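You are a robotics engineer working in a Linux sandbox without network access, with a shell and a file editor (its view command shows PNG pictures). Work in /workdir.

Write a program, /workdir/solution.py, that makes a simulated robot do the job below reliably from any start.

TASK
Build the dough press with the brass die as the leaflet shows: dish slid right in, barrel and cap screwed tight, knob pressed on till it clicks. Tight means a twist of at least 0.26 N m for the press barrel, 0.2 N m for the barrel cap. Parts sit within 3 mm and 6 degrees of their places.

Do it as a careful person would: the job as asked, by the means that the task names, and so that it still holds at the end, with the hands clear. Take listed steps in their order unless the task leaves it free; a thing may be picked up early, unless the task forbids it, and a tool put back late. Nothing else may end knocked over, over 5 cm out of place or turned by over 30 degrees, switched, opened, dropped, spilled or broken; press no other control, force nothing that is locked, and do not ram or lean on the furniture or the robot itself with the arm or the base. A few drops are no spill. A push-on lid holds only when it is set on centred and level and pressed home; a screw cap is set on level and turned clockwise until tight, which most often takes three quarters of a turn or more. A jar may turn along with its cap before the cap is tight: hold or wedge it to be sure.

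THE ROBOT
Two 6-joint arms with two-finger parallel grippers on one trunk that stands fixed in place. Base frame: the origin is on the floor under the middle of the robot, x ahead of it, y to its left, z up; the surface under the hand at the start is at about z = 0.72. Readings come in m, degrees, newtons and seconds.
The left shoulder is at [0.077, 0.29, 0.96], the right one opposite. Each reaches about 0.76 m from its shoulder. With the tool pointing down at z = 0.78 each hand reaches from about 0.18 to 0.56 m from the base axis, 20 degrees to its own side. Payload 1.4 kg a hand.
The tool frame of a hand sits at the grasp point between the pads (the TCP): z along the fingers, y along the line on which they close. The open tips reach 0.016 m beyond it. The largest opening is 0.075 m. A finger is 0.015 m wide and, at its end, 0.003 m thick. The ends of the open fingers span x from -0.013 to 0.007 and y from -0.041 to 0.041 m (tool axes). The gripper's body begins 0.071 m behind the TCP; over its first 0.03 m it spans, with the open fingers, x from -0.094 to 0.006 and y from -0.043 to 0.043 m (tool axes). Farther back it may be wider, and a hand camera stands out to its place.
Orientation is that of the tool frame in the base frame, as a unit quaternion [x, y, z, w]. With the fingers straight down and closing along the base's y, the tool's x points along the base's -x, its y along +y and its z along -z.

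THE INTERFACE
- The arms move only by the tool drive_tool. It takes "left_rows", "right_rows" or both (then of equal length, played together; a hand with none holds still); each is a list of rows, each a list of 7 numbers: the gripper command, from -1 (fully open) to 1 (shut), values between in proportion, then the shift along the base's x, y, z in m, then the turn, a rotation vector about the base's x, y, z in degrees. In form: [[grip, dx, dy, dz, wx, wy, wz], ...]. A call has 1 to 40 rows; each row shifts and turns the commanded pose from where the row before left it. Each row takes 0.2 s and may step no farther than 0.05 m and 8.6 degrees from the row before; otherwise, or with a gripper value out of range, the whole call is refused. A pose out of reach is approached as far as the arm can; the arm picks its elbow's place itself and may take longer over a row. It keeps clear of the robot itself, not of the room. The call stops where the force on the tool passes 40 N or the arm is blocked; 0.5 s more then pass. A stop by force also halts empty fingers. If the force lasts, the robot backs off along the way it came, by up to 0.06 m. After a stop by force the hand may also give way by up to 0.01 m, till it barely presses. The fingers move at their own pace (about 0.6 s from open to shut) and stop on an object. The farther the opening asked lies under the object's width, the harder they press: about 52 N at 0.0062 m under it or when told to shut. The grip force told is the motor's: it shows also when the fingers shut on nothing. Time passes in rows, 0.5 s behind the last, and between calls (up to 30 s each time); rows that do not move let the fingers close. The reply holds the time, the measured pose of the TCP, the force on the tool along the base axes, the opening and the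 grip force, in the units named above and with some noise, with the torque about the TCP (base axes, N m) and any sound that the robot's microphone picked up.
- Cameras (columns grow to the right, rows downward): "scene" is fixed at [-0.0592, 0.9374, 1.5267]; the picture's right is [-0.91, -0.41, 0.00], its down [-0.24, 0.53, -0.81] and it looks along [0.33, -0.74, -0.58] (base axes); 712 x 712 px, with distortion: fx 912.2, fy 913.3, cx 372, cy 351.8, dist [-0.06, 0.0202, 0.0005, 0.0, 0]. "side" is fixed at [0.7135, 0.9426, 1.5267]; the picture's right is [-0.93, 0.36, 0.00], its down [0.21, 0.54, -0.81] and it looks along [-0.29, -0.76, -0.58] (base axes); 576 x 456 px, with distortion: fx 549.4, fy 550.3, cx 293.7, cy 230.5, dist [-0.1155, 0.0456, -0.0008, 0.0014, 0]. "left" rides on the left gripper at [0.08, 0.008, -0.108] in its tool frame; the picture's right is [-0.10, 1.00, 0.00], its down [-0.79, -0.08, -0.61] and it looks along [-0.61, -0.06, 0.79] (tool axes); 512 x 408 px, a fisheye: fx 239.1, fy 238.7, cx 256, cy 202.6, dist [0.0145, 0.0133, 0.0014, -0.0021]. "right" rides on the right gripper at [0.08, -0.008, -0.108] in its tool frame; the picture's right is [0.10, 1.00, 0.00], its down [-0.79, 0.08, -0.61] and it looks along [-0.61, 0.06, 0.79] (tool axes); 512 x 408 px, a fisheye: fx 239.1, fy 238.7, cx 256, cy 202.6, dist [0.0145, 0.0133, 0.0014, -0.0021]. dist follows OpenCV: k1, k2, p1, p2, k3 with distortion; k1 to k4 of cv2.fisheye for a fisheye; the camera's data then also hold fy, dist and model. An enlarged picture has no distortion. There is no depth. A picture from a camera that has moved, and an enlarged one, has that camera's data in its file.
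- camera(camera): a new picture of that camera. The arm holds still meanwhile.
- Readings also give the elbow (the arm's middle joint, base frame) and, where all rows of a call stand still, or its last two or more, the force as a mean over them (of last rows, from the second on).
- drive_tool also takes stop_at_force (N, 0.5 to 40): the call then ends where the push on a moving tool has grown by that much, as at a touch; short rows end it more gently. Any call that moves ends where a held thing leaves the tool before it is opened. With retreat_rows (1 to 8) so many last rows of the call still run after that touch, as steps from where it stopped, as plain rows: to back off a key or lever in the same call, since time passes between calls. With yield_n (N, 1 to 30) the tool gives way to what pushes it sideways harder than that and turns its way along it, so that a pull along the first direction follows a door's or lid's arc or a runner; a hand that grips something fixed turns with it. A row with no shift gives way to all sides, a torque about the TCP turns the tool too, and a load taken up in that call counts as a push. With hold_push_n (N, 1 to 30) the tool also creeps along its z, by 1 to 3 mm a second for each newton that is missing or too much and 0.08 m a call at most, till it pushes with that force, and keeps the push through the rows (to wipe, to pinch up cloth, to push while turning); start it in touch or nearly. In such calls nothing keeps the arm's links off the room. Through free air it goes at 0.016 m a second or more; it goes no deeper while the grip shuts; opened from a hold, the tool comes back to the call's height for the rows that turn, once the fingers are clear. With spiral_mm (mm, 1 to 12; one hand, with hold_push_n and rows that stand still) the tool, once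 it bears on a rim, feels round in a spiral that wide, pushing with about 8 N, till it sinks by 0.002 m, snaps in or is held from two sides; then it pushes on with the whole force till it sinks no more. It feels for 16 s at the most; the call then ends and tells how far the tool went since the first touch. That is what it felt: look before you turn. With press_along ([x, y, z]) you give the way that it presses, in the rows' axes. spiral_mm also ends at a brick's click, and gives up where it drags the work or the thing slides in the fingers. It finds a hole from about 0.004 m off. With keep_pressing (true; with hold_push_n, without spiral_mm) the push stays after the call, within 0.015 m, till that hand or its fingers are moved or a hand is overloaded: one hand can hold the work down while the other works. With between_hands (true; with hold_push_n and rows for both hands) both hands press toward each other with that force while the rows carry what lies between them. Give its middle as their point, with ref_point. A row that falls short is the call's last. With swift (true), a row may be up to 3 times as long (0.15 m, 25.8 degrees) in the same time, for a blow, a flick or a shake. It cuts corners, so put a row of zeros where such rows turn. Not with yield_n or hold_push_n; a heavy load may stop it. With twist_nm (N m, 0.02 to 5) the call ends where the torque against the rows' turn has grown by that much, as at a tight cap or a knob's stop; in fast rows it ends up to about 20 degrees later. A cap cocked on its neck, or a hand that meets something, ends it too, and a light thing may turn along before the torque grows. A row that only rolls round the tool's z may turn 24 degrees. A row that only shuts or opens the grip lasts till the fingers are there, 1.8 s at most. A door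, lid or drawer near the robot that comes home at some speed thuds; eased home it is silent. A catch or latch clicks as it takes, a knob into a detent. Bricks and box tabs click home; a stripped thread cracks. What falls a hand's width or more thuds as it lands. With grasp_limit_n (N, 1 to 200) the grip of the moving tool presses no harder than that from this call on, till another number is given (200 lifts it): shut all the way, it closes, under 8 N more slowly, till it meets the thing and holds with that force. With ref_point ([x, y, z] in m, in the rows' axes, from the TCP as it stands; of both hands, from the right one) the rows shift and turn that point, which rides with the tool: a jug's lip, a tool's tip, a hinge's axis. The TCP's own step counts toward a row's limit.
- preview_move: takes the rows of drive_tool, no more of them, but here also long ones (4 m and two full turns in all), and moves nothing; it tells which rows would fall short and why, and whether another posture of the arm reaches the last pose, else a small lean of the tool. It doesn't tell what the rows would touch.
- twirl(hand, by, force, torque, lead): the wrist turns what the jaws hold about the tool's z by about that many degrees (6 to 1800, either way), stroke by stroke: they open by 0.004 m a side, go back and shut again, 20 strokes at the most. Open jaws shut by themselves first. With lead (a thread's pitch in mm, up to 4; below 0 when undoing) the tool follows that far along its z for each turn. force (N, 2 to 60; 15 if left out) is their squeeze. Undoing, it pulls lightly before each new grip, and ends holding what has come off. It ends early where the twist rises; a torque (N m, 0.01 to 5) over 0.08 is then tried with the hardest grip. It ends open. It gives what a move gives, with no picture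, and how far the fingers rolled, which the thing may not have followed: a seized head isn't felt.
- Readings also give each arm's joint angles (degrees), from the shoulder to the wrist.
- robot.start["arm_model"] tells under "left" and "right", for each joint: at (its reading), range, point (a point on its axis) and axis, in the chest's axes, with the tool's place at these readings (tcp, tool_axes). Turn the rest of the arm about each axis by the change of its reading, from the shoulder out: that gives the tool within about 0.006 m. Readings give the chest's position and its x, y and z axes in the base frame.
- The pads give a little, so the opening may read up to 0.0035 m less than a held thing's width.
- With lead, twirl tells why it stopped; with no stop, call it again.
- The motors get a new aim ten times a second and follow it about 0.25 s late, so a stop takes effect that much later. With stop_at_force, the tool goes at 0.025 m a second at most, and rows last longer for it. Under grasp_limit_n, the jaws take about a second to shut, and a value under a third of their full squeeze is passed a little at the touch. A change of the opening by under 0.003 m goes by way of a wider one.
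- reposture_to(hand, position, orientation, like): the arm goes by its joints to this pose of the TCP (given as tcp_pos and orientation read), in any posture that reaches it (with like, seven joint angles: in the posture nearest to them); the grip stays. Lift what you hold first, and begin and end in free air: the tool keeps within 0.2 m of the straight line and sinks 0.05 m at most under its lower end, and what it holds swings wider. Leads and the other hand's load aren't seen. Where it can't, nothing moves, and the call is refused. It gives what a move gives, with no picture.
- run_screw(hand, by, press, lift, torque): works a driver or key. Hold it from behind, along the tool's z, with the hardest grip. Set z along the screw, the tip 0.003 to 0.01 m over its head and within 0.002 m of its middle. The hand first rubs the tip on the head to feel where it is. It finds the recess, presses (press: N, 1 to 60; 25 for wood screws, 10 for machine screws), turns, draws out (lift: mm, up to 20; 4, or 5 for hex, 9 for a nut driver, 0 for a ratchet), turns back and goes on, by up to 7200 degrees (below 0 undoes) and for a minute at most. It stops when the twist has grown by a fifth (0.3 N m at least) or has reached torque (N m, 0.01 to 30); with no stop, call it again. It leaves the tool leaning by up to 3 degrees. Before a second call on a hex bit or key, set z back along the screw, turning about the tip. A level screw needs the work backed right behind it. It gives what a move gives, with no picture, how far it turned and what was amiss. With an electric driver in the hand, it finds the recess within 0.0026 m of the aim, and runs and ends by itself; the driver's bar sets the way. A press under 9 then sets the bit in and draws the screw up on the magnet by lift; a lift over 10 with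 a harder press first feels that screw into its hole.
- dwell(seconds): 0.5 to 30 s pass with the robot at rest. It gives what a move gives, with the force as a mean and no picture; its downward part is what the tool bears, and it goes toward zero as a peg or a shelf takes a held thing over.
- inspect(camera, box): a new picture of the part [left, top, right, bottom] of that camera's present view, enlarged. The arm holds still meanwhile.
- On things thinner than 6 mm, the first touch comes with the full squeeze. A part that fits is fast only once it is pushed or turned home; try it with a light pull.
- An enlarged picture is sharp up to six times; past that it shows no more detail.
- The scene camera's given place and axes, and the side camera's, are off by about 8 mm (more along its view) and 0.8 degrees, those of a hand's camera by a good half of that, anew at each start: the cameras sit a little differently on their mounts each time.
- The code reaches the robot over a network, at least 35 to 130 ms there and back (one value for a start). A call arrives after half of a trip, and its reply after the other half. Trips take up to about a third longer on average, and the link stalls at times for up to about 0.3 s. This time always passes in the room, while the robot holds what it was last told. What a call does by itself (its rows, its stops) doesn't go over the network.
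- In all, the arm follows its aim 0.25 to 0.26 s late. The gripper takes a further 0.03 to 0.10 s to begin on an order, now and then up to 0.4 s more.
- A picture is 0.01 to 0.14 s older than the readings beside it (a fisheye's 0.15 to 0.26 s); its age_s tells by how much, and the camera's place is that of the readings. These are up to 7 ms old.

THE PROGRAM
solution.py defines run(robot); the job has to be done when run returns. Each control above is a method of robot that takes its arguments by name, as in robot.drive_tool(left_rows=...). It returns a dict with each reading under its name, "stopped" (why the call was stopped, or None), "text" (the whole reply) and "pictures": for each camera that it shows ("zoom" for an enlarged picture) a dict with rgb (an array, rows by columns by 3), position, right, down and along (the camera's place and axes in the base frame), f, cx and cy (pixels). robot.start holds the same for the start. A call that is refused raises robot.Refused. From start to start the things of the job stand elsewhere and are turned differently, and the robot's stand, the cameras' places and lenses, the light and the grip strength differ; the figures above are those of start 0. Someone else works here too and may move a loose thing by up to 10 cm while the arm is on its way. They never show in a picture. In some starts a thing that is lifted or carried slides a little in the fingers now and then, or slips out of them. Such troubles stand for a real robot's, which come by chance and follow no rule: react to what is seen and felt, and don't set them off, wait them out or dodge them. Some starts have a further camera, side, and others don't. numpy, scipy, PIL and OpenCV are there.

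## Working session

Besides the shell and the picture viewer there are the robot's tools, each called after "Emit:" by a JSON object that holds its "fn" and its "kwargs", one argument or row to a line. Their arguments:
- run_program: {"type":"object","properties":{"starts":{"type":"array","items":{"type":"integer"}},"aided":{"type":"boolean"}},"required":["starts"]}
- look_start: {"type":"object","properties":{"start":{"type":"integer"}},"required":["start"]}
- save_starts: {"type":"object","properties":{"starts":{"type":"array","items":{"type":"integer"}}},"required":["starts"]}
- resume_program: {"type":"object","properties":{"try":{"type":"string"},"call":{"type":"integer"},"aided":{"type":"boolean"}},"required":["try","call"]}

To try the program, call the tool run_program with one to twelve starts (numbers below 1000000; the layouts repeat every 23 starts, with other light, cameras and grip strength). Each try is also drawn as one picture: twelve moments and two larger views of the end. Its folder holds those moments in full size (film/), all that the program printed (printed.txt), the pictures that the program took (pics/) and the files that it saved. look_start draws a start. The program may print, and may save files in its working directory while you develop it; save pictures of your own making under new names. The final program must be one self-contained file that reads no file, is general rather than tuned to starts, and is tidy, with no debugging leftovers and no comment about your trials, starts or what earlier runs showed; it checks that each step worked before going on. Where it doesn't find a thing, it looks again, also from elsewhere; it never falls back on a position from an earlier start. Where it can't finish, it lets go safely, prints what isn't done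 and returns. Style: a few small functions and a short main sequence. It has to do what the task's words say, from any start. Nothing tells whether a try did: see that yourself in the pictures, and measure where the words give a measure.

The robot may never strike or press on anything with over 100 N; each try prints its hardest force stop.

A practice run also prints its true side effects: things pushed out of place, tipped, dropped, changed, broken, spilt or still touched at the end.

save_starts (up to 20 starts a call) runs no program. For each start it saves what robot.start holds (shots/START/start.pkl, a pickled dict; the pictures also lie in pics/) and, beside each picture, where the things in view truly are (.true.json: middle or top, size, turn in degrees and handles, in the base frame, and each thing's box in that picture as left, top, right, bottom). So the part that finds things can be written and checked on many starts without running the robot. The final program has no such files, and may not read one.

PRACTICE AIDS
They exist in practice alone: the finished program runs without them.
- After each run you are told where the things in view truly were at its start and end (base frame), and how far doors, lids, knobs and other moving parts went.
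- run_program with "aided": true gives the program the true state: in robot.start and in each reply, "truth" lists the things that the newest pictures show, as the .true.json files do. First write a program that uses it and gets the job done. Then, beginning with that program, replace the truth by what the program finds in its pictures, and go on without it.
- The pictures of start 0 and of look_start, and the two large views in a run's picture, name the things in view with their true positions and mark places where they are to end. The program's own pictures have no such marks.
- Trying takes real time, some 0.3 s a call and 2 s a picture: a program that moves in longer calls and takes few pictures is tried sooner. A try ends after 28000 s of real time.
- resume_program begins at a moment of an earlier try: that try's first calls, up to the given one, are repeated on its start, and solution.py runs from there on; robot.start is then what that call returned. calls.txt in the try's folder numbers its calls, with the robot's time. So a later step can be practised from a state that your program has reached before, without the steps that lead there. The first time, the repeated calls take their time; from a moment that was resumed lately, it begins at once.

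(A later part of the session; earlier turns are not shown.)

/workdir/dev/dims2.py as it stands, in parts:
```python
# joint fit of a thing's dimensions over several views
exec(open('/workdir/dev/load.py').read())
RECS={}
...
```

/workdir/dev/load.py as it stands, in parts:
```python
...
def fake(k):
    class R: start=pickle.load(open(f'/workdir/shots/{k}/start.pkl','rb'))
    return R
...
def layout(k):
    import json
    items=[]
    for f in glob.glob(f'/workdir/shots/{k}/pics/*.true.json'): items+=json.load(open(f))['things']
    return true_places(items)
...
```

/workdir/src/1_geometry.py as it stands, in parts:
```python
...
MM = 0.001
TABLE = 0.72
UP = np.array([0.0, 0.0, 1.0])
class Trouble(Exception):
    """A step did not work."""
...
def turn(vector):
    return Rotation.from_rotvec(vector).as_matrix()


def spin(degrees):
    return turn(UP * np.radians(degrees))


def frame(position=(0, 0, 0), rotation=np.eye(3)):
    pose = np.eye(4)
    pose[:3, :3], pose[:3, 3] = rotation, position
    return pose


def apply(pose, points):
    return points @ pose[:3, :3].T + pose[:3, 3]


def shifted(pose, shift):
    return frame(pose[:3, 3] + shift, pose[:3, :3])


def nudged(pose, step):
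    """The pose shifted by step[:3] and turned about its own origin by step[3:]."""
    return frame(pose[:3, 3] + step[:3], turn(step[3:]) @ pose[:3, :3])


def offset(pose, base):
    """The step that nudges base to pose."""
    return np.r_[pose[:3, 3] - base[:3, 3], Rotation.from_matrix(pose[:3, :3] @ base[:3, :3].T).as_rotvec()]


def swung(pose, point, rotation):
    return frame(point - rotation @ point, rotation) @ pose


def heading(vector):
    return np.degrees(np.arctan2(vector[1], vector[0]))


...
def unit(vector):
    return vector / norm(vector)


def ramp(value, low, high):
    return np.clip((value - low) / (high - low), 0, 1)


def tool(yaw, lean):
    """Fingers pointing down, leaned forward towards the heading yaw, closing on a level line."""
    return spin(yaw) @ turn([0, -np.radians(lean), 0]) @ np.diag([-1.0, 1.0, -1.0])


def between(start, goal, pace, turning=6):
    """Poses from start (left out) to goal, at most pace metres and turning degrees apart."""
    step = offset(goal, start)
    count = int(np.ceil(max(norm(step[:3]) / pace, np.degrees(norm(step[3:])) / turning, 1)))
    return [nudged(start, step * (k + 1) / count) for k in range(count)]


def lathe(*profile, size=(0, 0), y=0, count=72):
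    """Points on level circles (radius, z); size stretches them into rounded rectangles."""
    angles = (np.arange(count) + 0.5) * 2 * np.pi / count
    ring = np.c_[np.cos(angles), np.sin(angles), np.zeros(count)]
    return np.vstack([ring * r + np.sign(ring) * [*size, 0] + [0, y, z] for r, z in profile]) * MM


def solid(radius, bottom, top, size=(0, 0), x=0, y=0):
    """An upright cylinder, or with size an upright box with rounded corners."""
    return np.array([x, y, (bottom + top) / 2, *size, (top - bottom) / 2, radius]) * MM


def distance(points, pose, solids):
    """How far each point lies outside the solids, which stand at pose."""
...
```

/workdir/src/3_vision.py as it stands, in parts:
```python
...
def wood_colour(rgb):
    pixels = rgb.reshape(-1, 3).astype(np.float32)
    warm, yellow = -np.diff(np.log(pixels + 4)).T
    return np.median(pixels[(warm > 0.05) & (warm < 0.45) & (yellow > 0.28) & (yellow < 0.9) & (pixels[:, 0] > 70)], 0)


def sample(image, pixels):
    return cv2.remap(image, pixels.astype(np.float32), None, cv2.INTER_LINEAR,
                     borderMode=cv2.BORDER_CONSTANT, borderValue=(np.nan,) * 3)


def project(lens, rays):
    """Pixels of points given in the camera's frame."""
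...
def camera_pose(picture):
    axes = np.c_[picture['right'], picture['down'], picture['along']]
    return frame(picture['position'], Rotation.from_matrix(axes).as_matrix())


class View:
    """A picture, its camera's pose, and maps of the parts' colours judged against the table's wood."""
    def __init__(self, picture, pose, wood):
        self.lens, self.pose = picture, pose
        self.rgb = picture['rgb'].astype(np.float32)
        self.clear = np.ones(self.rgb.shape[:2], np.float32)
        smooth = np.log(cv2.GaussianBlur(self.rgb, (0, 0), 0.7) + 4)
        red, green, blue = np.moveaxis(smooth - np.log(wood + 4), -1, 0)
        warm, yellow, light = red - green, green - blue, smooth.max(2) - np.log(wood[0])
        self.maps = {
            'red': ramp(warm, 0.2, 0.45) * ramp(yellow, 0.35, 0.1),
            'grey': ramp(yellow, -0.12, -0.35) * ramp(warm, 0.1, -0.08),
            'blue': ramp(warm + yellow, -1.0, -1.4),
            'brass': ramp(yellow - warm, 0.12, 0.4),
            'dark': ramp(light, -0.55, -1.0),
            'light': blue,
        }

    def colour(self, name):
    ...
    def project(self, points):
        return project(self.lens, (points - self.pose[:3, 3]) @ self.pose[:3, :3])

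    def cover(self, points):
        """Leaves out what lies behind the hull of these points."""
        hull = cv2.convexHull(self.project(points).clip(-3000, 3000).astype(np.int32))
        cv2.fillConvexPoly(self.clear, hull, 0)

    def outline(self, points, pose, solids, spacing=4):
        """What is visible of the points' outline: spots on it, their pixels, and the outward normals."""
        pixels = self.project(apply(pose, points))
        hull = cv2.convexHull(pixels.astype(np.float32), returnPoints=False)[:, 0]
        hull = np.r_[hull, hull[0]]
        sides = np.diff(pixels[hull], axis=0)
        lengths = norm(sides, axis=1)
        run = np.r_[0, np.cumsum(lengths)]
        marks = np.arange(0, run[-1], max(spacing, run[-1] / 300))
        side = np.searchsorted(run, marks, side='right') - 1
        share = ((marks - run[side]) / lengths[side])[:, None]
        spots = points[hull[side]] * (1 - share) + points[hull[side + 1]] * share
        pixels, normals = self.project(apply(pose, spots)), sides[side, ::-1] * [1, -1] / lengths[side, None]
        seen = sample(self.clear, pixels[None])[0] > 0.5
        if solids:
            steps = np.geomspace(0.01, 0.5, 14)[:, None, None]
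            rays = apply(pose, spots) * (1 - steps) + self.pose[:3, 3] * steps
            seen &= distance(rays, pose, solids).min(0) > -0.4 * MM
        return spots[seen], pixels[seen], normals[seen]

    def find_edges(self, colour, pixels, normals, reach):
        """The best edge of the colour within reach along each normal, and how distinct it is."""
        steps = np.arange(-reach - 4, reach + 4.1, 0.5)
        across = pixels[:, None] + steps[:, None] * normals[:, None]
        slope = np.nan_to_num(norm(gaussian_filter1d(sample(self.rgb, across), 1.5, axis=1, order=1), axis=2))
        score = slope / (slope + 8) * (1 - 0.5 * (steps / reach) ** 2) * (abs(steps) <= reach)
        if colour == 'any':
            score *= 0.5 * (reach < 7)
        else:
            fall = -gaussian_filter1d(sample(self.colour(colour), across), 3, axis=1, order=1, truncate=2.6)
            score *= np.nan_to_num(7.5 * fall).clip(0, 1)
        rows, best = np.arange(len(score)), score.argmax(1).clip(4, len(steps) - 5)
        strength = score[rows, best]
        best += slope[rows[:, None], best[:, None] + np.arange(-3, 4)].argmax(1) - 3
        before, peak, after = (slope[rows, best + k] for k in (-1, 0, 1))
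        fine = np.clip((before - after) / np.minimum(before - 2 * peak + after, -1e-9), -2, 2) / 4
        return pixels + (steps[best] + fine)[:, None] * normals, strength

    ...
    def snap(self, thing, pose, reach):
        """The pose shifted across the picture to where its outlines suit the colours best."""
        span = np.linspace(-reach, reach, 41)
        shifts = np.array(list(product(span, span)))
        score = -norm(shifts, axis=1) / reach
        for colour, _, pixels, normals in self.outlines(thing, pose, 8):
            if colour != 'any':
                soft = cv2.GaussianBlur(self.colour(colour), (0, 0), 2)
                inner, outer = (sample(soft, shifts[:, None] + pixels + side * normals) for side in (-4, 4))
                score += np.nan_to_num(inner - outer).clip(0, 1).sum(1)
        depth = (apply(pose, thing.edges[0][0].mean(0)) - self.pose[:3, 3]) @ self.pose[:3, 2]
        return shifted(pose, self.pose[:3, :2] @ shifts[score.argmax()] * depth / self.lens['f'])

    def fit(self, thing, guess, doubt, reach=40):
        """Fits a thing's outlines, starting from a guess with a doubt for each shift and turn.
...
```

View /workdir/v/a.png

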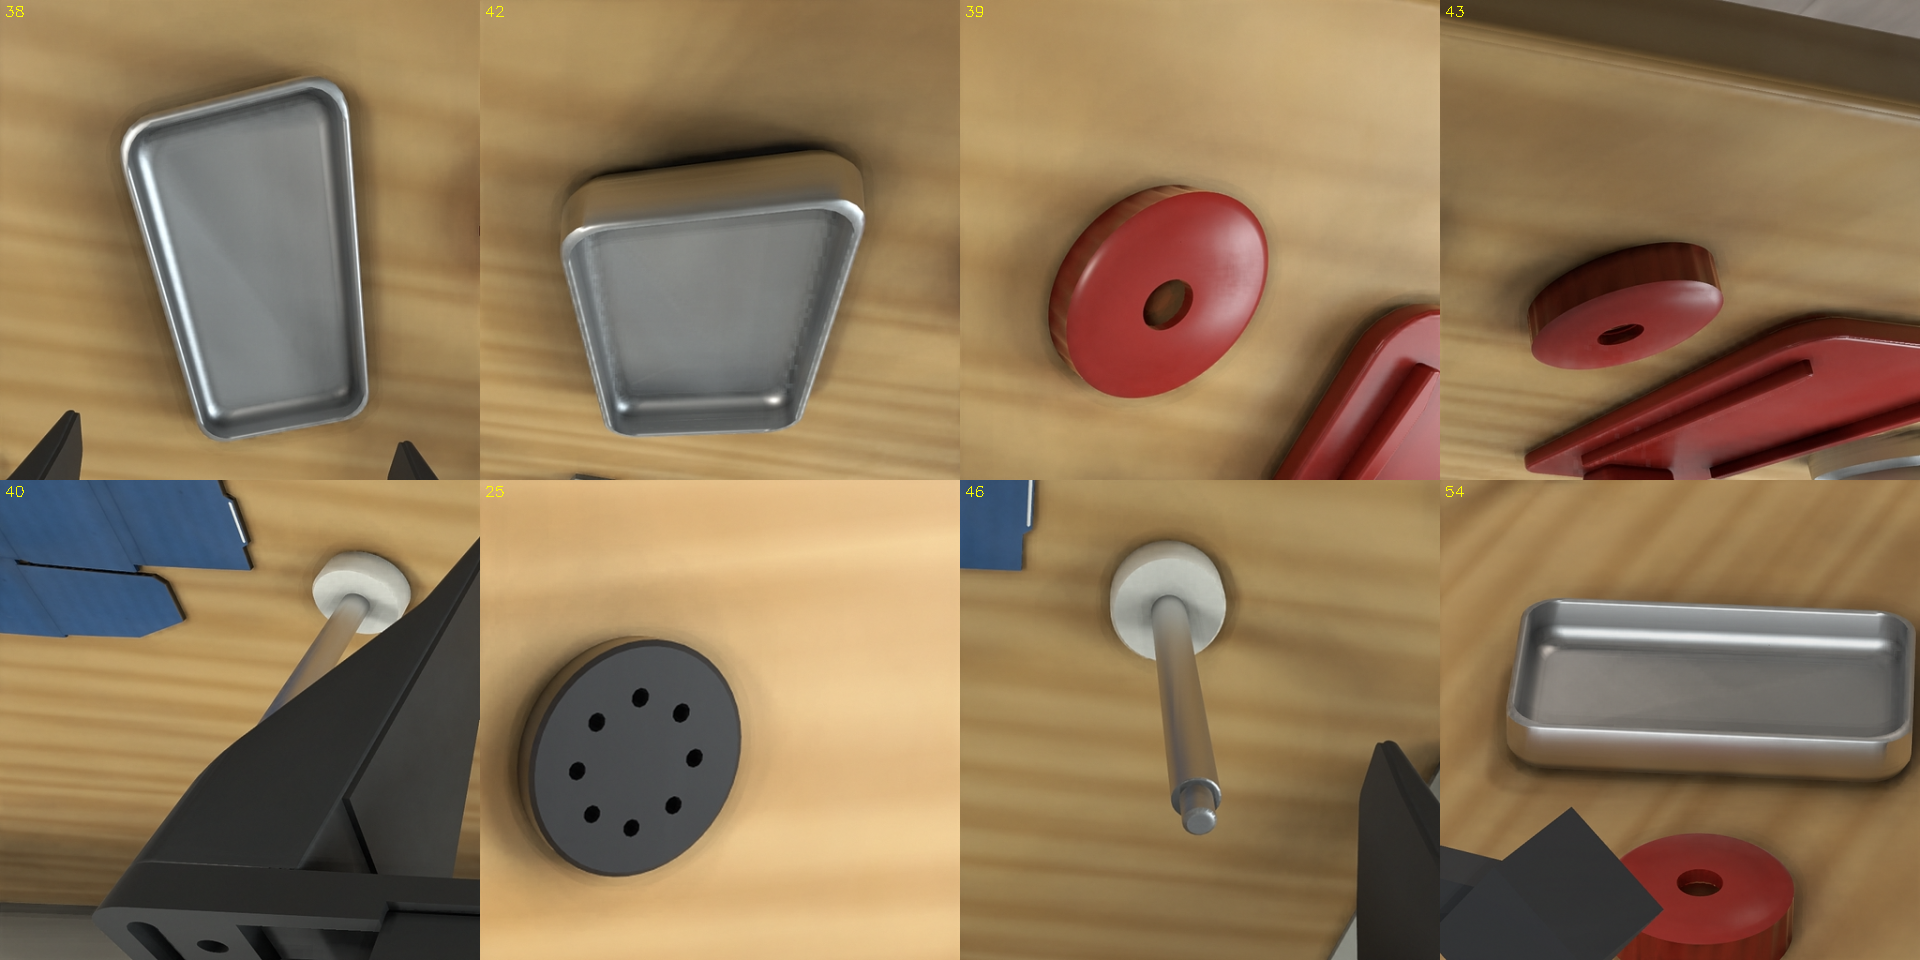

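```bash
cd /workdir && cat > src/2_parts.py <<'E'
# ---------------------------------------------------------------- the things

@dataclass
class Thing:
    solids: list            # its bulk
    edges: list             # (points, colour): outlines that show more of the colour inside than outside
    patches: list = ()      # (points, colour): what it shows from afar
    yaws: tuple = (0,)      # the turns in which it looks different
    width: float = 0        # between the pads
    tip: float = 0          # height of the fingertips when it is gripped
    squeeze: float = 50
    rim: float = 0          # height over the table at which it meets the press,
    rest: float = 0         # at which it lies loose on it,
    seat: float = 0         # and at which it ends


def patch(colour, *profile, **shape):
    return lathe(*profile, **shape, count=16), colour


def strip(colour, *rows, half=200):
    return np.array([(x, y, z) for x in np.linspace(-half, half, 15) for y, z in rows]) * MM, colour


NECK = np.array([0, 5 * MM, 0])
PLATE, PAN = (46, 66), (25.5, 50.5)
THINGS = {
    'stand': Thing(
        [solid(14, 0, 12, PLATE), solid(3, 12, 20, (0, 52), 41.5, -11), solid(3, 12, 20, (0, 52), -41.5, -11),
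         solid(3, 12, 73, (18.5, 8), y=61), solid(3, 62, 73, (18.5, 25), y=30), solid(33.3, 62, 75, y=5),
         solid(25, 75, 84, y=5)],
        [(lathe((11.5, 0), (14, 2.5), (14, 9.5), (13.3, 11.3), (11.5, 12), size=PLATE), 'red'),
         (lathe((3, 10), (3, 72), size=(18.5, 8), y=61.2), 'red'), (lathe((33.3, 62), (33.3, 74.4), y=5), 'red'),
         (lathe((25, 75.5), (25, 84), (24, 85), y=5), '-red'), (lathe((24, 85), y=5), 'any')],
        [patch('red', (8, 12), size=PLATE), patch('red', (5, 73), size=(12, 5), y=60), patch('grey', (22, 84), y=5),
         patch('-red', (24, 6), size=PLATE)], range(0, 360, 8)),
    'dish': Thing(
        [solid(12, 0, 18, PAN)], [(lathe((12, 15), (11.5, 17), size=PAN), 'grey'), (lathe((9.8, 17), size=PAN), 'any')],
        [patch('grey', (5, 17), size=PAN), strip('grey', (-35, 17), (0, 17), (35, 17), half=20),
         patch('wood', (21, 14), size=PAN)], range(0, 180, 8), width=2.5, tip=9.5, rim=20, rest=12, seat=12),
    'die': Thing(
        [solid(20, 0, 11)],
        [(lathe((20, 1), (20, 11), (19, 12)), 'brass'), (lathe((19, 12)), 'any'), (lathe((11, 12)), 'any')],
        [patch('brass', (15, 12)), patch('-brass', (27, 8)), patch('wood', (33, 4))],
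        width=40, tip=3.5, squeeze=25, rim=85, rest=81.5, seat=81.5),
    'gasket': Thing(
        [solid(25, 0, 4)], [(lathe((25, 0), (25, 4)), 'blue'), (lathe((21.65, 4)), 'any')],
        [patch('blue', (23, 3)), patch('-blue', (13, 3)), patch('-blue', (32, 3))],
        width=50, tip=-0.5, squeeze=20, rim=93.5, rest=85, seat=85),
    'barrel': Thing(
        [solid(29, 0, 15), solid(23.6, 0, 108)],
        [(lathe((29, 15)), 'light'), (lathe((23.65, 19)), '-light'), (lathe((29, 0.3), (29, 15)), 'any'),
         (lathe((23.65, 19), (23.65, 107.5)), 'any'), (lathe((21, 107.7)), '-light')],
        [patch('grey', (26, 17)), patch('grey', (10, 108), (21, 108)), patch('wood', (38, 0))],
        width=47.3, tip=45, rim=93.5, rest=82, seat=76),
    'plunger': Thing(
        [solid(19.8, 0, 13), solid(6, 0, 125), solid(4, 0, 135)],
        [(lathe((19.8, 0.6), (19.8, 12.8), (18.6, 14)), 'grey'), (lathe((18.6, 14)), 'any'),
         (lathe((6, 14), (6, 124.5)), 'any'), (lathe((4, 125), (4, 134), (3, 135)), 'any')],
        [patch('grey', (15, 12)), patch('-dark', (15, 12)), patch('wood', (29, 6))],
        width=12, tip=98, rim=184, rest=93.5, seat=93.5),
    'cap': Thing(
        [solid(27.4, 0, 14.5)],
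        [(lathe((27.4, 0), (27.4, 14.5), (20, 16.3)), 'red'), (lathe((27.2, 14.5)), 'any'), (lathe((7, 17)), '-light')],
        [patch('red', (13, 17), (23, 15)), patch('wood', (36, 8))],
        width=55, tip=3, rim=228.5, rest=177, seat=171),
    'knob': Thing(
        [solid(20, 0, 17)],
        [(lathe((19.7, 17.2)), 'grey'), (lathe((20.15, 2), (21, 8.7), (19.7, 17.2), (12, 22.3), (1, 24)), 'dark')],
        [patch('dark', (8, 22), (16, 16)), patch('wood', (32, 10))],
        width=42, tip=2.5, rim=228.5, rest=224, seat=218.5),
    'noodle die': Thing(
        [solid(20, 0, 11)], [(lathe((20, 1), (20, 11), (19, 12)), 'dark'), (lathe((19, 12)), 'grey')],
        [patch('grey', (7, 12), (16, 12)), patch('dark', (7, 12), (16, 12)), patch('wood', (29, 6))]),
    'rest': Thing([solid(1, 0, 12, (16, 30))], []),
    'leaflet': Thing(
        [solid(1, 0, 14 * k + 7, (209, 5), y=10 * k + 5) for k in range(19)], [],
        [strip('grey', (8, 11), (30, 41)), strip('wood', (-10, 0), (-25, 0)),
         (np.array([(x, y, 1.38 * y) for x in (-222, 222) for y in (8, 20, 32)]) * MM, '-grey')], range(-130, -49, 4)),
}
PARTS = ('dish', 'die', 'gasket', 'barrel', 'plunger', 'cap', 'knob')
RAILED = -12.5 * MM     # where the dish's middle ends, along the stand
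ROBOT = [solid(1, 0, 890, (300, 455), x=-155), solid(55, 890, 1200, x=60, y=300), solid(55, 890, 1200, x=60, y=-300)]
PAD = np.array([6.3, 0, 16]) * MM   # the pads' lowest corner in the tool frame


def fingertips(opening):
    tip = np.array([[-4.65, 0, 16], [6.3, 0, 16], [6.3, 2.35, 17.2], [6.3, 3.05, 16.5],
                    [-22.9, 0, -6], [6.35, 0, -6], [6.35, 7, -6]]) * MM
    return Thing([], [((tip + [0, opening / 2, 0]) * [1, side, 1], 'dark') for side in (-1, 1)])


def hand_balls(opening):
    """The gripper and its camera as balls (x, y, z, radius) in the tool frame."""
    balls = [(x, side * (opening / MM / 2 + radius), z, radius)
             for z, back, radius in ((14.5, -5, 1.5), (10, -9, 2), (4, -14, 2.7), (-6, -23, 3.5), (-18, -33, 6),
                                     (-32, -43, 8), (-47, -56, 10), (-64, -94, 12))
             for x in np.linspace(back + radius, 6.3 - radius, 4) for side in (-1, 1)]
    balls += [(x, y, -88, 18) for x in (-76, -44, -12) for y in (-28, 0, 28)]
    balls += [(-43, 0, z, 38) for z in (-125, -165, -205)]
    balls += [(87, 0, -117, 26), (52, 0, -130, 12), (20, 0, -140, 12)]
    return np.array(balls) * MM


def hand_hulls(opening):
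    """The corners of each finger and of the gripper's body, which hide things from the camera."""
    finger = np.array([(x, y, z) for z, back, thick in ((17.5, -5, 3), (-6, -23, 7), (-64, -94, 30))
                       for x in (back, 6.5) for y in (0, thick)]) * MM + [0, opening / 2, 0]
    return finger, finger * [1, -1, 1], np.array(list(product((-94, 8), (-62, 62), (-66, -100)))) * MM


def skin(name):
    """Points on a thing's surface."""
    rings = [lathe((r, z + k * h), size=(sx, sy), count=12)
             for _, _, z, sx, sy, h, r in np.array(THINGS[name].solids) / MM for k in (-1, 0, 1)]
    return np.vstack([ring + k * (np.roll(ring, 1, 0) - ring) for ring in rings for k in (0, 0.33, 0.67)])


E
cat > src/4_arm.py <<'E'
# ---------------------------------------------------------------- the arms

OPEN = 0.075
STILL = np.zeros(6)
# An arm's errors: six joint offsets, the camera's shift and turn on its mount, the shoulder's sag.
USUAL_ERRORS = np.r_[np.zeros(12), 0.045]
ERROR_SPREAD = np.r_[0.02, [0.04] * 5, 0.003, 0.003, 0.006, [0.007] * 3, 0.04]


class Arm:
    """One arm. Its poses are true ones; the readings' errors are dealt with in here."""

    def __init__(self, robot, side):
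        self.robot, self.side, self.state = robot, side, robot.start
        self.base = np.array([0.06, 0.3 if side == 'left' else -0.3, 0.96])
        self.errors = USUAL_ERRORS.copy()
        self.lens = robot.start['pictures'][side]
        self.mount = inv(self.read()) @ camera_pose(self.lens)
        self.wood = wood_colour(self.lens['rgb'])
        self.opening = OPEN
        self.load, self.hold = None, None   # the held thing's name, and its pose in the tool frame

    def sense(self, name):
        return np.array(self.state[f'{self.side}_{name}'])

    def read(self):
        return frame(self.sense('tcp_pos'), Rotation.from_quat(self.sense('orientation')).as_matrix())

    def posture(self, read):
        """The joints' places and axes for a tool reading, and the slack (in m) to the arm's limits."""
        x, y, z, point = read[:3].T
        wrist = point - 0.1666 * z - 0.0435 * x
        out = unit((wrist - self.base) * [1, 1, 0])
        level = np.array([-out[1], out[0], 0])
        link = unit(z - (z @ level) * level)
        hinge = np.cross(level, link)
        shoulder, forearm_end = self.base + 0.02 * out, wrist - 0.074 * link
        span = forearm_end - shoulder
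        stretch = norm(span)
        bend = np.arccos(np.clip((stretch ** 2 + 0.264 ** 2 - 0.2522 ** 2) / (0.528 * stretch), -1, 1))
        rise = np.arctan2(span @ out, span[2]) - bend
        elbow = shoulder + 0.264 * (np.sin(rise) * out + np.cos(rise) * UP)
        forearm = np.arctan2((forearm_end - elbow) @ out, (forearm_end - elbow)[2])
        pitch = np.degrees(np.pi - np.arctan2(link @ out, -link[2]) - forearm) - 13.8
        roll = np.degrees(np.arctan2(y @ hinge, x @ hinge))
        slack = min(0.512 - stretch, stretch - 0.14, 2 * MM * min(86 - abs(pitch), 114 - abs(roll)))
        return [self.base, shoulder, elbow, forearm_end, wrist, wrist], [UP, level, level, level, hinge, z], slack

    def actual(self, read, errors):
        points, axes, _ = self.posture(read)
        angles = errors[:6].copy()
        angles[1] += errors[12] * (norm((points[4] - self.base)[:2]) - 0.4)
        for point, axis, angle in reversed(list(zip(points, axes, angles))):
            read = swung(read, point, turn(axis * angle))
        return read

    def reading(self, pose, rounds=4):
        """What the arm reads when the tool truly is at the pose."""
        read = pose
        for _ in range(rounds):
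            read = nudged(read, offset(pose, self.actual(read, self.errors)))
        return read

    def pose(self):
        return self.actual(self.read(), self.errors)

    def held(self):
        return self.pose() @ self.hold

    def slack(self, pose):
        return self.posture(self.reading(pose, 1))[2]

    def eye(self, errors):
        return self.mount @ frame(errors[6:9], turn(errors[9:12]))

    def bearing(self, pose):
        return heading(pose[:3, 3] - self.base)

    def balls(self):
        """The hand and what it holds."""
        load = np.pad(apply(self.hold, skin(self.load)), ((0, 0), (0, 1))) if self.load else np.zeros((0, 4))
        return np.vstack([hand_balls(self.opening), load])

    def drive(self, steps, **options):
        """Plays steps (shift, turn) of the readings; tells why it stopped, if it did."""
        grip = 1 if self.load else 1 - 2 * self.opening / OPEN
        rows = [[float(value) for value in (grip, *step[:3], *np.degrees(step[3:]))] for step in steps]
        for first in range(0, len(rows), 40):
            self.state = self.robot.drive_tool(**{f'{self.side}_rows': rows[first:first + 40]}, **options)
            if self.state['stopped']:
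                break
        return self.state['stopped']

    def follow(self, poses, **options):
        """Plays the steps from each of the poses to the next."""
        aims = [self.reading(pose) for pose in poses]
        return self.drive([offset(aim, last) for last, aim in zip(aims, aims[1:])] + [STILL] * 2, **options)

    def move(self, *path, pace=0.012, **options):
        return self.follow(along([self.pose(), *path], pace), **options)

    def settle(self, goal, within=0.7 * MM, tries=4):
        """Takes up what the soft joints fall short by."""
        for _ in range(tries):
            miss = offset(goal, self.pose())
            if norm(miss[:3]) < within and np.degrees(norm(miss[3:])) < 0.6:
                break
            self.move(nudged(self.pose(), 0.8 * miss))

    def push(self, force, rows=5, **options):
        return self.drive([STILL] * rows, hold_push_n=force, press_along=[0, 0, -1], **options)

    def spread(self, opening):
        self.opening, self.load = min(opening, OPEN), None
        self.drive([STILL] * 2)

    def grip(self, name, hold):
        self.load, self.hold = name, hold
        self.drive([STILL] * 3, grasp_limit_n=THINGS[name].squeeze)
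        self.opening = float(self.sense('finger_gap'))
        self.check_grip()

    def check_grip(self):
        name, gap = self.load, self.sense('finger_gap') / MM
        if not max(THINGS[name].width - 4, 0.4) < gap < THINGS[name].width + 1.5:
            self.spread(open_for(name))
            raise Trouble(f'the {name} is not between the fingers')

    def look(self, points=None, margin=0.015, fingers=False):
        """The whole picture, or an enlarged one of the given points; the hand itself is left out."""
        pose = self.pose() @ self.eye(self.errors)
        if points is None:
            picture = self.robot.camera(camera=self.side)['pictures'][self.side]
        else:
            rays = apply(inv(pose), points)
            pixels, size = project(self.lens, rays), np.array(self.lens['rgb'].shape[1::-1])
            half = np.ptp(pixels, axis=0).max() / 2 + margin * self.lens['f'] / norm(rays, axis=1).min()
            half = np.clip(half, 42, size[1] / 2)
            middle = np.clip((pixels.min(0) + pixels.max(0)) / 2, half, size - half)
            box = [int(value) for value in (*(middle - half), *(middle + half))]
            picture = self.robot.inspect(camera=self.side, box=box)['pictures']['zoom']
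        view = View(picture, pose, self.wood)
        for hull in () if fingers else hand_hulls(float(self.sense('finger_gap'))):
            view.cover(apply(self.pose(), hull))
        return view


def open_for(name):
    return min((THINGS[name].width + 22) * MM, OPEN)


E
cat > src/5_bench.py <<'E'
# ---------------------------------------------------------------- the bench: where things are, and ways round them

class Bench:
    def __init__(self, robot):
        self.arms = [Arm(robot, 'left'), Arm(robot, 'right')]
        self.places = {}    # name: pose, of all that is not yet part of the press
        self.built = []
        self.floor = TABLE + 0.13   # the hands stay above this until the things have been found

    def stand(self):
        return self.places['stand']

    def on_axis(self, height):
        """The upright pose on the press's axis, so many millimetres over the table."""
        return self.stand() @ frame(NECK + UP * height * MM)

    def home(self, name):
        if name == 'dish':
            return self.stand() @ frame([0, RAILED, THINGS[name].seat * MM])
        return self.on_axis(THINGS[name].seat)

    def press(self, origin, shown):
        """The press as built so far, as one thing about that origin, with the outlines of the shown parts."""
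        solids, edges = [], []
        for name in dict.fromkeys(['stand', *self.built, *shown]):
            shift = (inv(origin) @ self.home(name))[:3, 3] - NECK * (name == 'stand')
            solids += [part + np.r_[shift, 0, 0, 0, 0] for part in THINGS[name].solids]
            edges += [(points + shift, colour) for points, colour in THINGS[name].edges if name in shown]
        return Thing(solids, edges)

    def gaps(self, poses, balls, skip=()):
        """For each tool pose (rows) the balls' gap to the table, the shelf, the robot and each thing (columns)."""
        points = np.array([apply(pose, balls[:, :3]) for pose in poses])
        edge = self.stand()[0, 3] + 0.14 if 'stand' in self.places else 0.47
        shelf = np.maximum(edge - points[..., 0], TABLE + 0.27 - points[..., 2])
        things = {**self.places, **{name: self.home(name) for name in self.built}}
        gaps = [points[..., 2] - self.floor + 0.012, shelf, distance(points, np.eye(4), ROBOT)]
        gaps += [distance(points, pose, THINGS[name].solids) for name, pose in things.items() if name not in skip]
        return (np.array(gaps) - balls[:, 3]).min(2).T

    def risk(self, arm, poses, balls, skip=()):
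        """A cost that grows as the balls come near things, or the arm near its limits."""
        slack = min(arm.slack(pose) for pose in poses)
        if slack < 0:
            return 100 - 100 * slack
        gaps = self.gaps(poses, balls, skip).min(0)
        return np.sum(((0.012 - gaps).clip(0) / 0.008) ** 3) + (max(0.03 - slack, 0) / 0.02) ** 2

    def way(self, arm, goal):
        """The lowest path to the goal that keeps clear of everything."""
        start, balls, best = arm.pose(), arm.balls(), (np.inf, None)
        ends = self.gaps([start, goal], balls)
        for height, back in product((0, 0.1, 0.14, 0.18, 0.22, 0.26, 0.3), (0, 0.06)):
            path = [start, raised(arm, start, height, back), raised(arm, goal, height, back), goal]
            poses = along(path, 0.02)
            spots = np.array([pose[:3, 3] for pose in poses])
            wanted = np.minimum(*(gaps + 0.25 * norm(spots - end[:3, 3], axis=1)[:, None]
                                  for gaps, end in zip(ends, (start, goal)))).clip(None, 0.025)
            short = max((wanted - self.gaps(poses, balls)).max(), -2 * min(arm.slack(pose) for pose in poses))
            best = min(best, (short, path[1:]), key=lambda entry: entry[0])
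            if short < 0.002:
                break
        return best[1]

    def travel(self, arm, goal):
        stopped = arm.move(*self.way(arm, goal), pace=0.03)
        if arm.load:
            arm.check_grip()
        if stopped or norm(offset(arm.pose(), goal)[:3]) > 0.04:
            raise Trouble(f'the {arm.side} hand did not get to its goal')

    def park(self, arm):
        goal = frame([0.29, 1.3 * arm.base[1], TABLE + 0.25], tool(0, 15))
        if norm(offset(arm.pose(), goal)[:3]) > 0.04:
            self.travel(arm, goal)

    def make_room(self, arm):
        self.park(self.arms[arm is self.arms[0]])

    def viewpoint(self, arm, target, swing, lean, away):
        """A safe tool pose, leaning about as asked, whose camera sees the target over the fingertips."""
        def pose(lean):
            rotation = tool(arm.bearing(target) + swing, lean)
            return frame(target[:3, 3] - rotation @ (away * unit(np.array([-0.3, 0, 1])) + arm.mount[:3, 3]), rotation)

        return pose(min(range(-10, 61, 5), key=lambda trial: ((trial - lean) / 20) ** 2
                        + self.risk(arm, [pose(trial)], hand_balls(OPEN))))


def raised(arm, pose, height, back):
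    """The pose lifted to a height over the table, and drawn towards the shoulder till it is within reach."""
    inward = unit((arm.base - pose[:3, 3]) * [1, 1, 0])
    pose = shifted(pose, UP * max(TABLE + height - pose[2, 3], 0) + inward * back)
    for _ in range(8):
        if arm.slack(pose) > 0 or norm((pose[:3, 3] - arm.base)[:2]) < 0.3:
            break
        pose = shifted(pose, inward * 0.012)
    return pose


# ---------------------------------------------------------------- choosing grips

SLIDE = 0.035   # how far the dish is slid between the rails


def gripping(name, place, yaw, lean):
    """The tool pose that grips a part standing at the place."""
    thing, rotation = THINGS[name], tool(yaw, lean)
    behind = spin(yaw)[:, 0] * (7 if thing.tip > 20 else 3.5) * MM
    return frame(place[:3, 3] + UP * thing.tip * MM - behind - rotation @ PAD, rotation)


def drawn_back(pose, length):
    return shifted(pose, unit(UP - pose[:3, 2]) * length)


def plan_round(bench, name):
    """The arm, its pose in the part's frame, and the turn between gripping and fitting a round part."""
    thing, place, plans = THINGS[name], bench.places[name], []
    wide, narrow = hand_balls(open_for(name)), hand_balls((thing.width + 8) * MM)
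    for arm, lean in product(bench.arms, range(20, 61, 5)):
        def pick_cost(yaw):
            pose = gripping(name, place, yaw, lean)
            return bench.risk(arm, [drawn_back(pose, back) for back in (0, 0.025, 0.05)], wide, [name])

        def fit_cost(yaw):
            poses = [gripping(name, bench.on_axis(height), yaw, lean) for height in (thing.seat, thing.rim + 30)]
            return bench.risk(arm, poses, narrow, [name])

        costs, yaws = zip(*(min((cost(arm.bearing(spot) + swing) + (swing / 70) ** 2, arm.bearing(spot) + swing)
                                for swing in range(-80, 81, 10))
                            for cost, spot in ((pick_cost, place), (fit_cost, bench.stand()))))
        grasp = inv(place) @ gripping(name, place, yaws[0], lean)
        plans.append((sum(costs) + (lean / 30) ** 2, arm, grasp, yaws[1] - yaws[0]))
    return cheapest(plans, name)


def plan_dish(bench):
    """The arm, its pose in the dish's frame, and the dish's way from beside the stand to between the rails."""
    place, home, plans = bench.places['dish'], bench.home('dish'), []
    walls = [((side * 36.3, y), facing) for side in (-1, 1) for y in (-44, -30) for facing in (90, -90)]
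    walls += [((x, -61.3), facing) for x in (-15, 0, 15) for facing in (0, 180)]
    for arm, ((x, y), facing), lean in product(bench.arms, walls, range(5, 46, 5)):
        grasp = gripping('dish', frame([x * MM, y * MM, 0]), facing, lean)
        slide = [home @ frame([0, -back, 0]) @ grasp for back in (0, SLIDE / 2, SLIDE)]
        cost = bench.risk(arm, slide, hand_balls(0.012), ['dish']) + ((lean - 20) / 30) ** 2
        if cost > 100:
            continue
        loaded = np.vstack([hand_balls(0.003), np.pad(apply(inv(grasp), skin('dish')), ((0, 0), (0, 1)))])
        entries = [(side, -back, 0.022) for side, back in ((0, 0.095), (0.088, SLIDE), (-0.088, SLIDE))]
        entering, entry = min((bench.risk(arm, [home @ frame(spot) @ grasp for spot in (entry, (0, -SLIDE, 0.022))],
                                          loaded, ['dish']) + 3 * abs(entry[0]), entry) for entry in entries)
        for flip in (frame(), frame(rotation=spin(180))):
            poses = [drawn_back(place @ flip @ grasp, back) for back in (0, 0.05)]
            plans.append((cost + entering + bench.risk(arm, poses, hand_balls(0.025), ['dish']),
                          arm, flip @ grasp, (flip, entry)))
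    return cheapest(plans, 'dish')


def plan_strokes(bench, arm, name):
    """The lean, and the widest run of yaws, in which the hand can go round a part on the press."""
    plans, balls, middle = [], hand_balls((THINGS[name].width + 16) * MM), arm.bearing(bench.stand())
    for lean in range(20, 61, 5):
        yaws = middle + np.arange(50, -51, -10)
        risks = [bench.risk(arm, [gripping(name, bench.home(name), yaw, lean)], balls, [name]) for yaw in yaws]
        plans += [(max(risks[first:last + 1]) + (lean / 30) ** 2 + 20 / (last - first), lean, yaws[first], yaws[last])
                  for last in range(len(yaws)) for first in range(last - 1)]
    return cheapest(plans, name)


def cheapest(plans, name):
    cost, *plan = min(plans, key=lambda plan: plan[0], default=[np.inf])
    if cost > 60:
        raise Trouble(f'no hand can get at the {name}')
    return plan


E
cat > src/6_find.py <<'E'
# ---------------------------------------------------------------- finding things

FOUND = 0.45    # the share of its outlines at which a thing counts as seen
LOOKOUTS = [(0.42, 0.2), (0.42, -0.2), (0.46, 0.03), (0.55, 0.3), (0.52, -0.33), (0.36, 0.1), (0.36, -0.1),
            (0.58, 0.12), (0.56, -0.12), (0.36, 0.38), (0.36, -0.38)]


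def doubt(level, upward, degrees, yaw=None):
    return [level * MM, level * MM, upward * MM, *np.radians([degrees, degrees, degrees if yaw is None else yaw])]


def bulk(name, pose):
    return apply(pose, skin(name))


def upright(pose):
    return frame(pose[:3, 3], spin(heading(pose[:3, 0])))


def candidates(view, name, count=2):
    """The places on the table that best show the thing's colours."""
    thing, step = THINGS[name], 0.003 if len(THINGS[name].yaws) == 1 else 0.007
    heights = TABLE + np.array([0, 0.012] if name == 'gasket' else [0])
    spots = np.array(list(product(np.arange(0.2, 0.8, step), np.arange(-0.52, 0.52, step), heights)))
    best = []
    for yaw in thing.yaws:
        kept, scores = spots, np.ones(len(spots))
        for points, colour in [(thing.patches[0][0][::5], thing.patches[0][1]), *thing.patches]:
            kept, scores = kept[scores > 0.15][:30000 if kept is not spots else None], scores[scores > 0.15]
            scores = scores * view.shows(kept[:, None] + points @ spin(yaw).T, colour)
        best += [(score, yaw, *spot) for score, spot in zip(scores, kept) if score > 0.1]
    places = []
    for _, yaw, *spot in sorted(best, reverse=True):
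        if len(places) < count and all(norm(place[:3, 3] - spot) > 0.03 for place in places):
            places.append(frame(spot, spin(yaw)))
    return places


def measure(arm, name, guess, level=6, rough=False):
    """A standing thing's pose from a close look, and the share of it that was seen."""
    turning = 6 if len(THINGS[name].yaws) > 1 else 0.1
    doubts = doubt(25, 25, 3.5, 8) if rough else doubt(level, 2.5, 0.5, turning)
    return arm.look(bulk(name, guess), 0.02).fit(THINGS[name], guess, doubts, 80 if rough else 50)


def locate(bench, arm, name):
    """Measures a loose thing afresh; forgets its place if it is no longer there."""
    pose, share = measure(arm, name, bench.places[name])
    if share < FOUND:
        del bench.places[name]
        raise Trouble(f'the {name} is not where it was')
    bench.places[name] = upright(pose)


E
python3 - <<'E'
s=open('/workdir/src/1_geometry.py').read()
a=s.index('def between'); b=s.index('def lathe')
s=s[:a]+'''def along(path, pace, turning=6):
    """Poses along the path, at most pace metres and turning degrees apart."""
    poses = path[:1]
    for start, goal in zip(path, path[1:]):
        step = offset(goal, start)
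        count = int(np.ceil(max(norm(step[:3]) / pace, np.degrees(norm(step[3:])) / turning) - 1e-6))
        poses += [nudged(start, step * (k + 1) / count) for k in range(count)]
    return poses


'''+s[b:]
open('/workdir/src/1_geometry.py','w').write(s)
s=open('/workdir/src/3_vision.py').read()
s=s.replace("""            'light': blue,
""","""            'wood': ramp(abs(warm), 0.25, 0.12) * ramp(abs(yellow), 0.3, 0.15) * ramp(light, -1.2, -0.7),
            'light': blue,
""")
s=s.replace('''    def outline(self''','''    def shows(self, groups, colour):
        """How much of the colour each group of points shows; hidden points count little."""
        image = np.pad(np.where(self.clear > 0, self.colour(colour), 0.25), 1, constant_values=0.25)
        pixels = (self.project(groups) + 1.5).astype(int).clip(0, np.array(image.shape[::-1]) - 1)
        return image[pixels[..., 1], pixels[..., 0]].mean(-1)

    def outline(self''')
s=s.replace('''        if colour == 'any':
            score *= 0.5 * (reach < 7)
        else:
            fall = -gaussian_filter1d(sample(self.colour(colour), across), 3, axis=1, order=1, truncate=2.6)
            score *= np.nan_to_num(7.5 * fall).clip(0, 1)
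''','''        fall = -gaussian_filter1d(sample(self.colour(colour), across), 3, axis=1, order=1, truncate=2.6)
        score *= np.nan_to_num(7.5 * fall).clip(0.5 * (reach < 7), 1)
''')
s=s.replace("""            'light': blue,
""","""            'light': blue,
            'any': np.zeros_like(light),
""")
s=s.replace('''            if colour != 'any':
                soft = cv2.GaussianBlur(self.colour(colour), (0, 0), 2)
                inner, outer = (sample(soft, shifts[:, None] + pixels + side * normals) for side in (-4, 4))
                score += np.nan_to_num(inner - outer).clip(0, 1).sum(1)
''','''            soft = cv2.GaussianBlur(self.colour(colour), (0, 0), 2)
            inner, outer = (sample(soft, shifts[:, None] + pixels + side * normals) for side in (-4, 4))
            score += np.nan_to_num(inner - outer).clip(0, 1).sum(1)
''')
open('/workdir/src/3_vision.py','w').write(s)
E
rm src/6_calibrate.py
cat > dev/t.py <<'E'
exec(open('/workdir/dev/load.py').read())
import time,json
for k in range(23):
    R=fake(k); L=layout(k); out=[]
    b=Bench(R)
    for arm in b.arms:
        v=View(arm.lens,arm.pose()@arm.eye(arm.errors),arm.wood)
        for h in hand_hulls(OPEN): v.cover(apply(arm.pose(),h))
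        if k==0: im=arm.lens['rgb'][...,::-1].copy(); im[v.clear==0]//=3; cv2.imwrite(f'v/{arm.side}.png',np.hstack([im,np.repeat((v.maps['wood']*255).astype(np.uint8)[...,None],3,2)]))
        for n in THINGS:
            if not THINGS[n].patches or n not in L: continue
            if (L[n][1,3]>0.02)!=(arm.side=='left') and n not in('stand','leaflet'): continue
            t=time.time(); c=candidates(v,n); d=[norm((p[:3,3]-L[n][:3,3])[:2])*1e3 for p in c]
            out.append(f"{n[:3]}:"+'/'.join('%.0f'%x for x in d)+(f"({(heading(c[0][:3,0])-heading(L[n][:3,0])+180)%360-180:.0f})" if c and len(THINGS[n].yaws)>1 else ''))
    print(k,' '.join(out),flush=True)
    if k>7: break
E
time python3 dev/t.py
```

```text
Traceback (most recent call last):
  File "/workdir/dev/t.py", line 13, in <module>
    t=time.time(); c=candidates(v,n); d=[norm((p[:3,3]-L[n][:3,3])[:2])*1e3 for p in c]
                     ~~~~~~~~~~^^^^^
  File "/workdir/src/6_find.py", line 30, in candidates
    scores = scores * view.shows(kept[:, None] + points @ spin(yaw).T, colour)
             ~~~~~~~^~~~~~~~~~~~~~~~~~~~~~~~~~~~~~~~~~~~~~~~~~~~~~~~~~~~~~~~~~
ValueError: operands could not be broadcast together with shapes (32645,) (30000,) 

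real	0m1.179s
user	0m1.138s
sys	0m0.105s
```

```bash
cd /workdir && python3 - <<'E'
s=open('/workdir/src/6_find.py').read()
a=s.index('    best = []'); b=s.index('    places = []')
s=s[:a]+'''    points, colour = thing.patches[0]
    spots, best = spots[view.shows(spots[:, None] + points[::3], colour) > 0.3], []
    for yaw in thing.yaws:
        kept, scores = spots, np.ones(len(spots))
        for points, colour in thing.patches:
            scores = scores * view.shows(kept[:, None] + points @ spin(yaw).T, colour)
            kept, scores = kept[scores > 0.1], scores[scores > 0.1]
        best += [(score, yaw, *spot) for score, spot in zip(scores, kept)]
'''+s[b:]
open('/workdir/src/6_find.py','w').write(s)
E
time python3 dev/t.py; python3 -c "
import cv2,numpy as np
cv2.imwrite('/workdir/v/a.png',np.vstack([cv2.imread('/workdir/v/left.png'),cv2.imread('/workdir/v/right.png')]))"
```

```text
0 sta:45/92(89) die:26/35 gas:21/796 bar:624/630 kno:35/113 noo:117/31 lea:32/295(1) sta:7/30(-7) dis:13/214(-161) plu:13/526 cap:6/92 lea:433/98(-27)
1 sta:5/93(-5) die:4/33 gas: bar:112/1 kno:269/282 noo:9/362 lea:231/184(24) sta:24/62(11) dis:204/159(-107) plu:17/390 cap:13/174 lea:473/401(-8)
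2 sta:82/95(-105) die:29 gas:27/730 bar:616/473 kno:188/44 noo:44/122 lea:401/424(-16) sta:180/170(-105) dis:193/213(-126) plu:16/272 cap:16/159 lea:442/408(-12)
3 sta:30/65(-4) die:22/49 gas:21/605 bar:453/20 plu:27/281 kno:15/125 noo:97/17 lea:267/183(30) sta:14/71(4) dis:6/151(-177) cap:7/96 lea:432/473(-10)
4 sta:13/43(2) die:10/26 gas:707/691 bar:397/377 kno:16/418 noo:104/217 sta:112(-86) dis:176/196(-76) plu:48/70 cap:42/100
5 sta:39/55(83) gas: bar:36/52 kno:155/141 noo:26/113 lea:180/225(32) sta:153/242(-93) dis:318/241(156) die:41 plu:23/440 cap:19/77 lea:444/363(-20)
6 sta:25/50(-2) die:25/44 gas: bar:23/310 kno:316/449 noo:19/264 lea:156/104(3) sta:28/37(-2) dis:6/188(-178) plu:16/502 cap:7/134 lea:399/368(-17)
7 sta:25/158(98) die:55/81 gas:526/499 bar:160/49 kno:212/166 noo:33/261 lea:181/162(42) sta:42/172(-158) dis:8/182(18) plu:18/306 cap:9/104 lea:479/410(-2)
8 sta:86/101(89) die:29/58 gas:639/764 bar:433/581 kno:230/657 noo:28/721 sta: dis:154/189(-89) plu:33/300 cap:30/145
real	0m27.491s
user	0m26.476s
sys	0m1.182s
```

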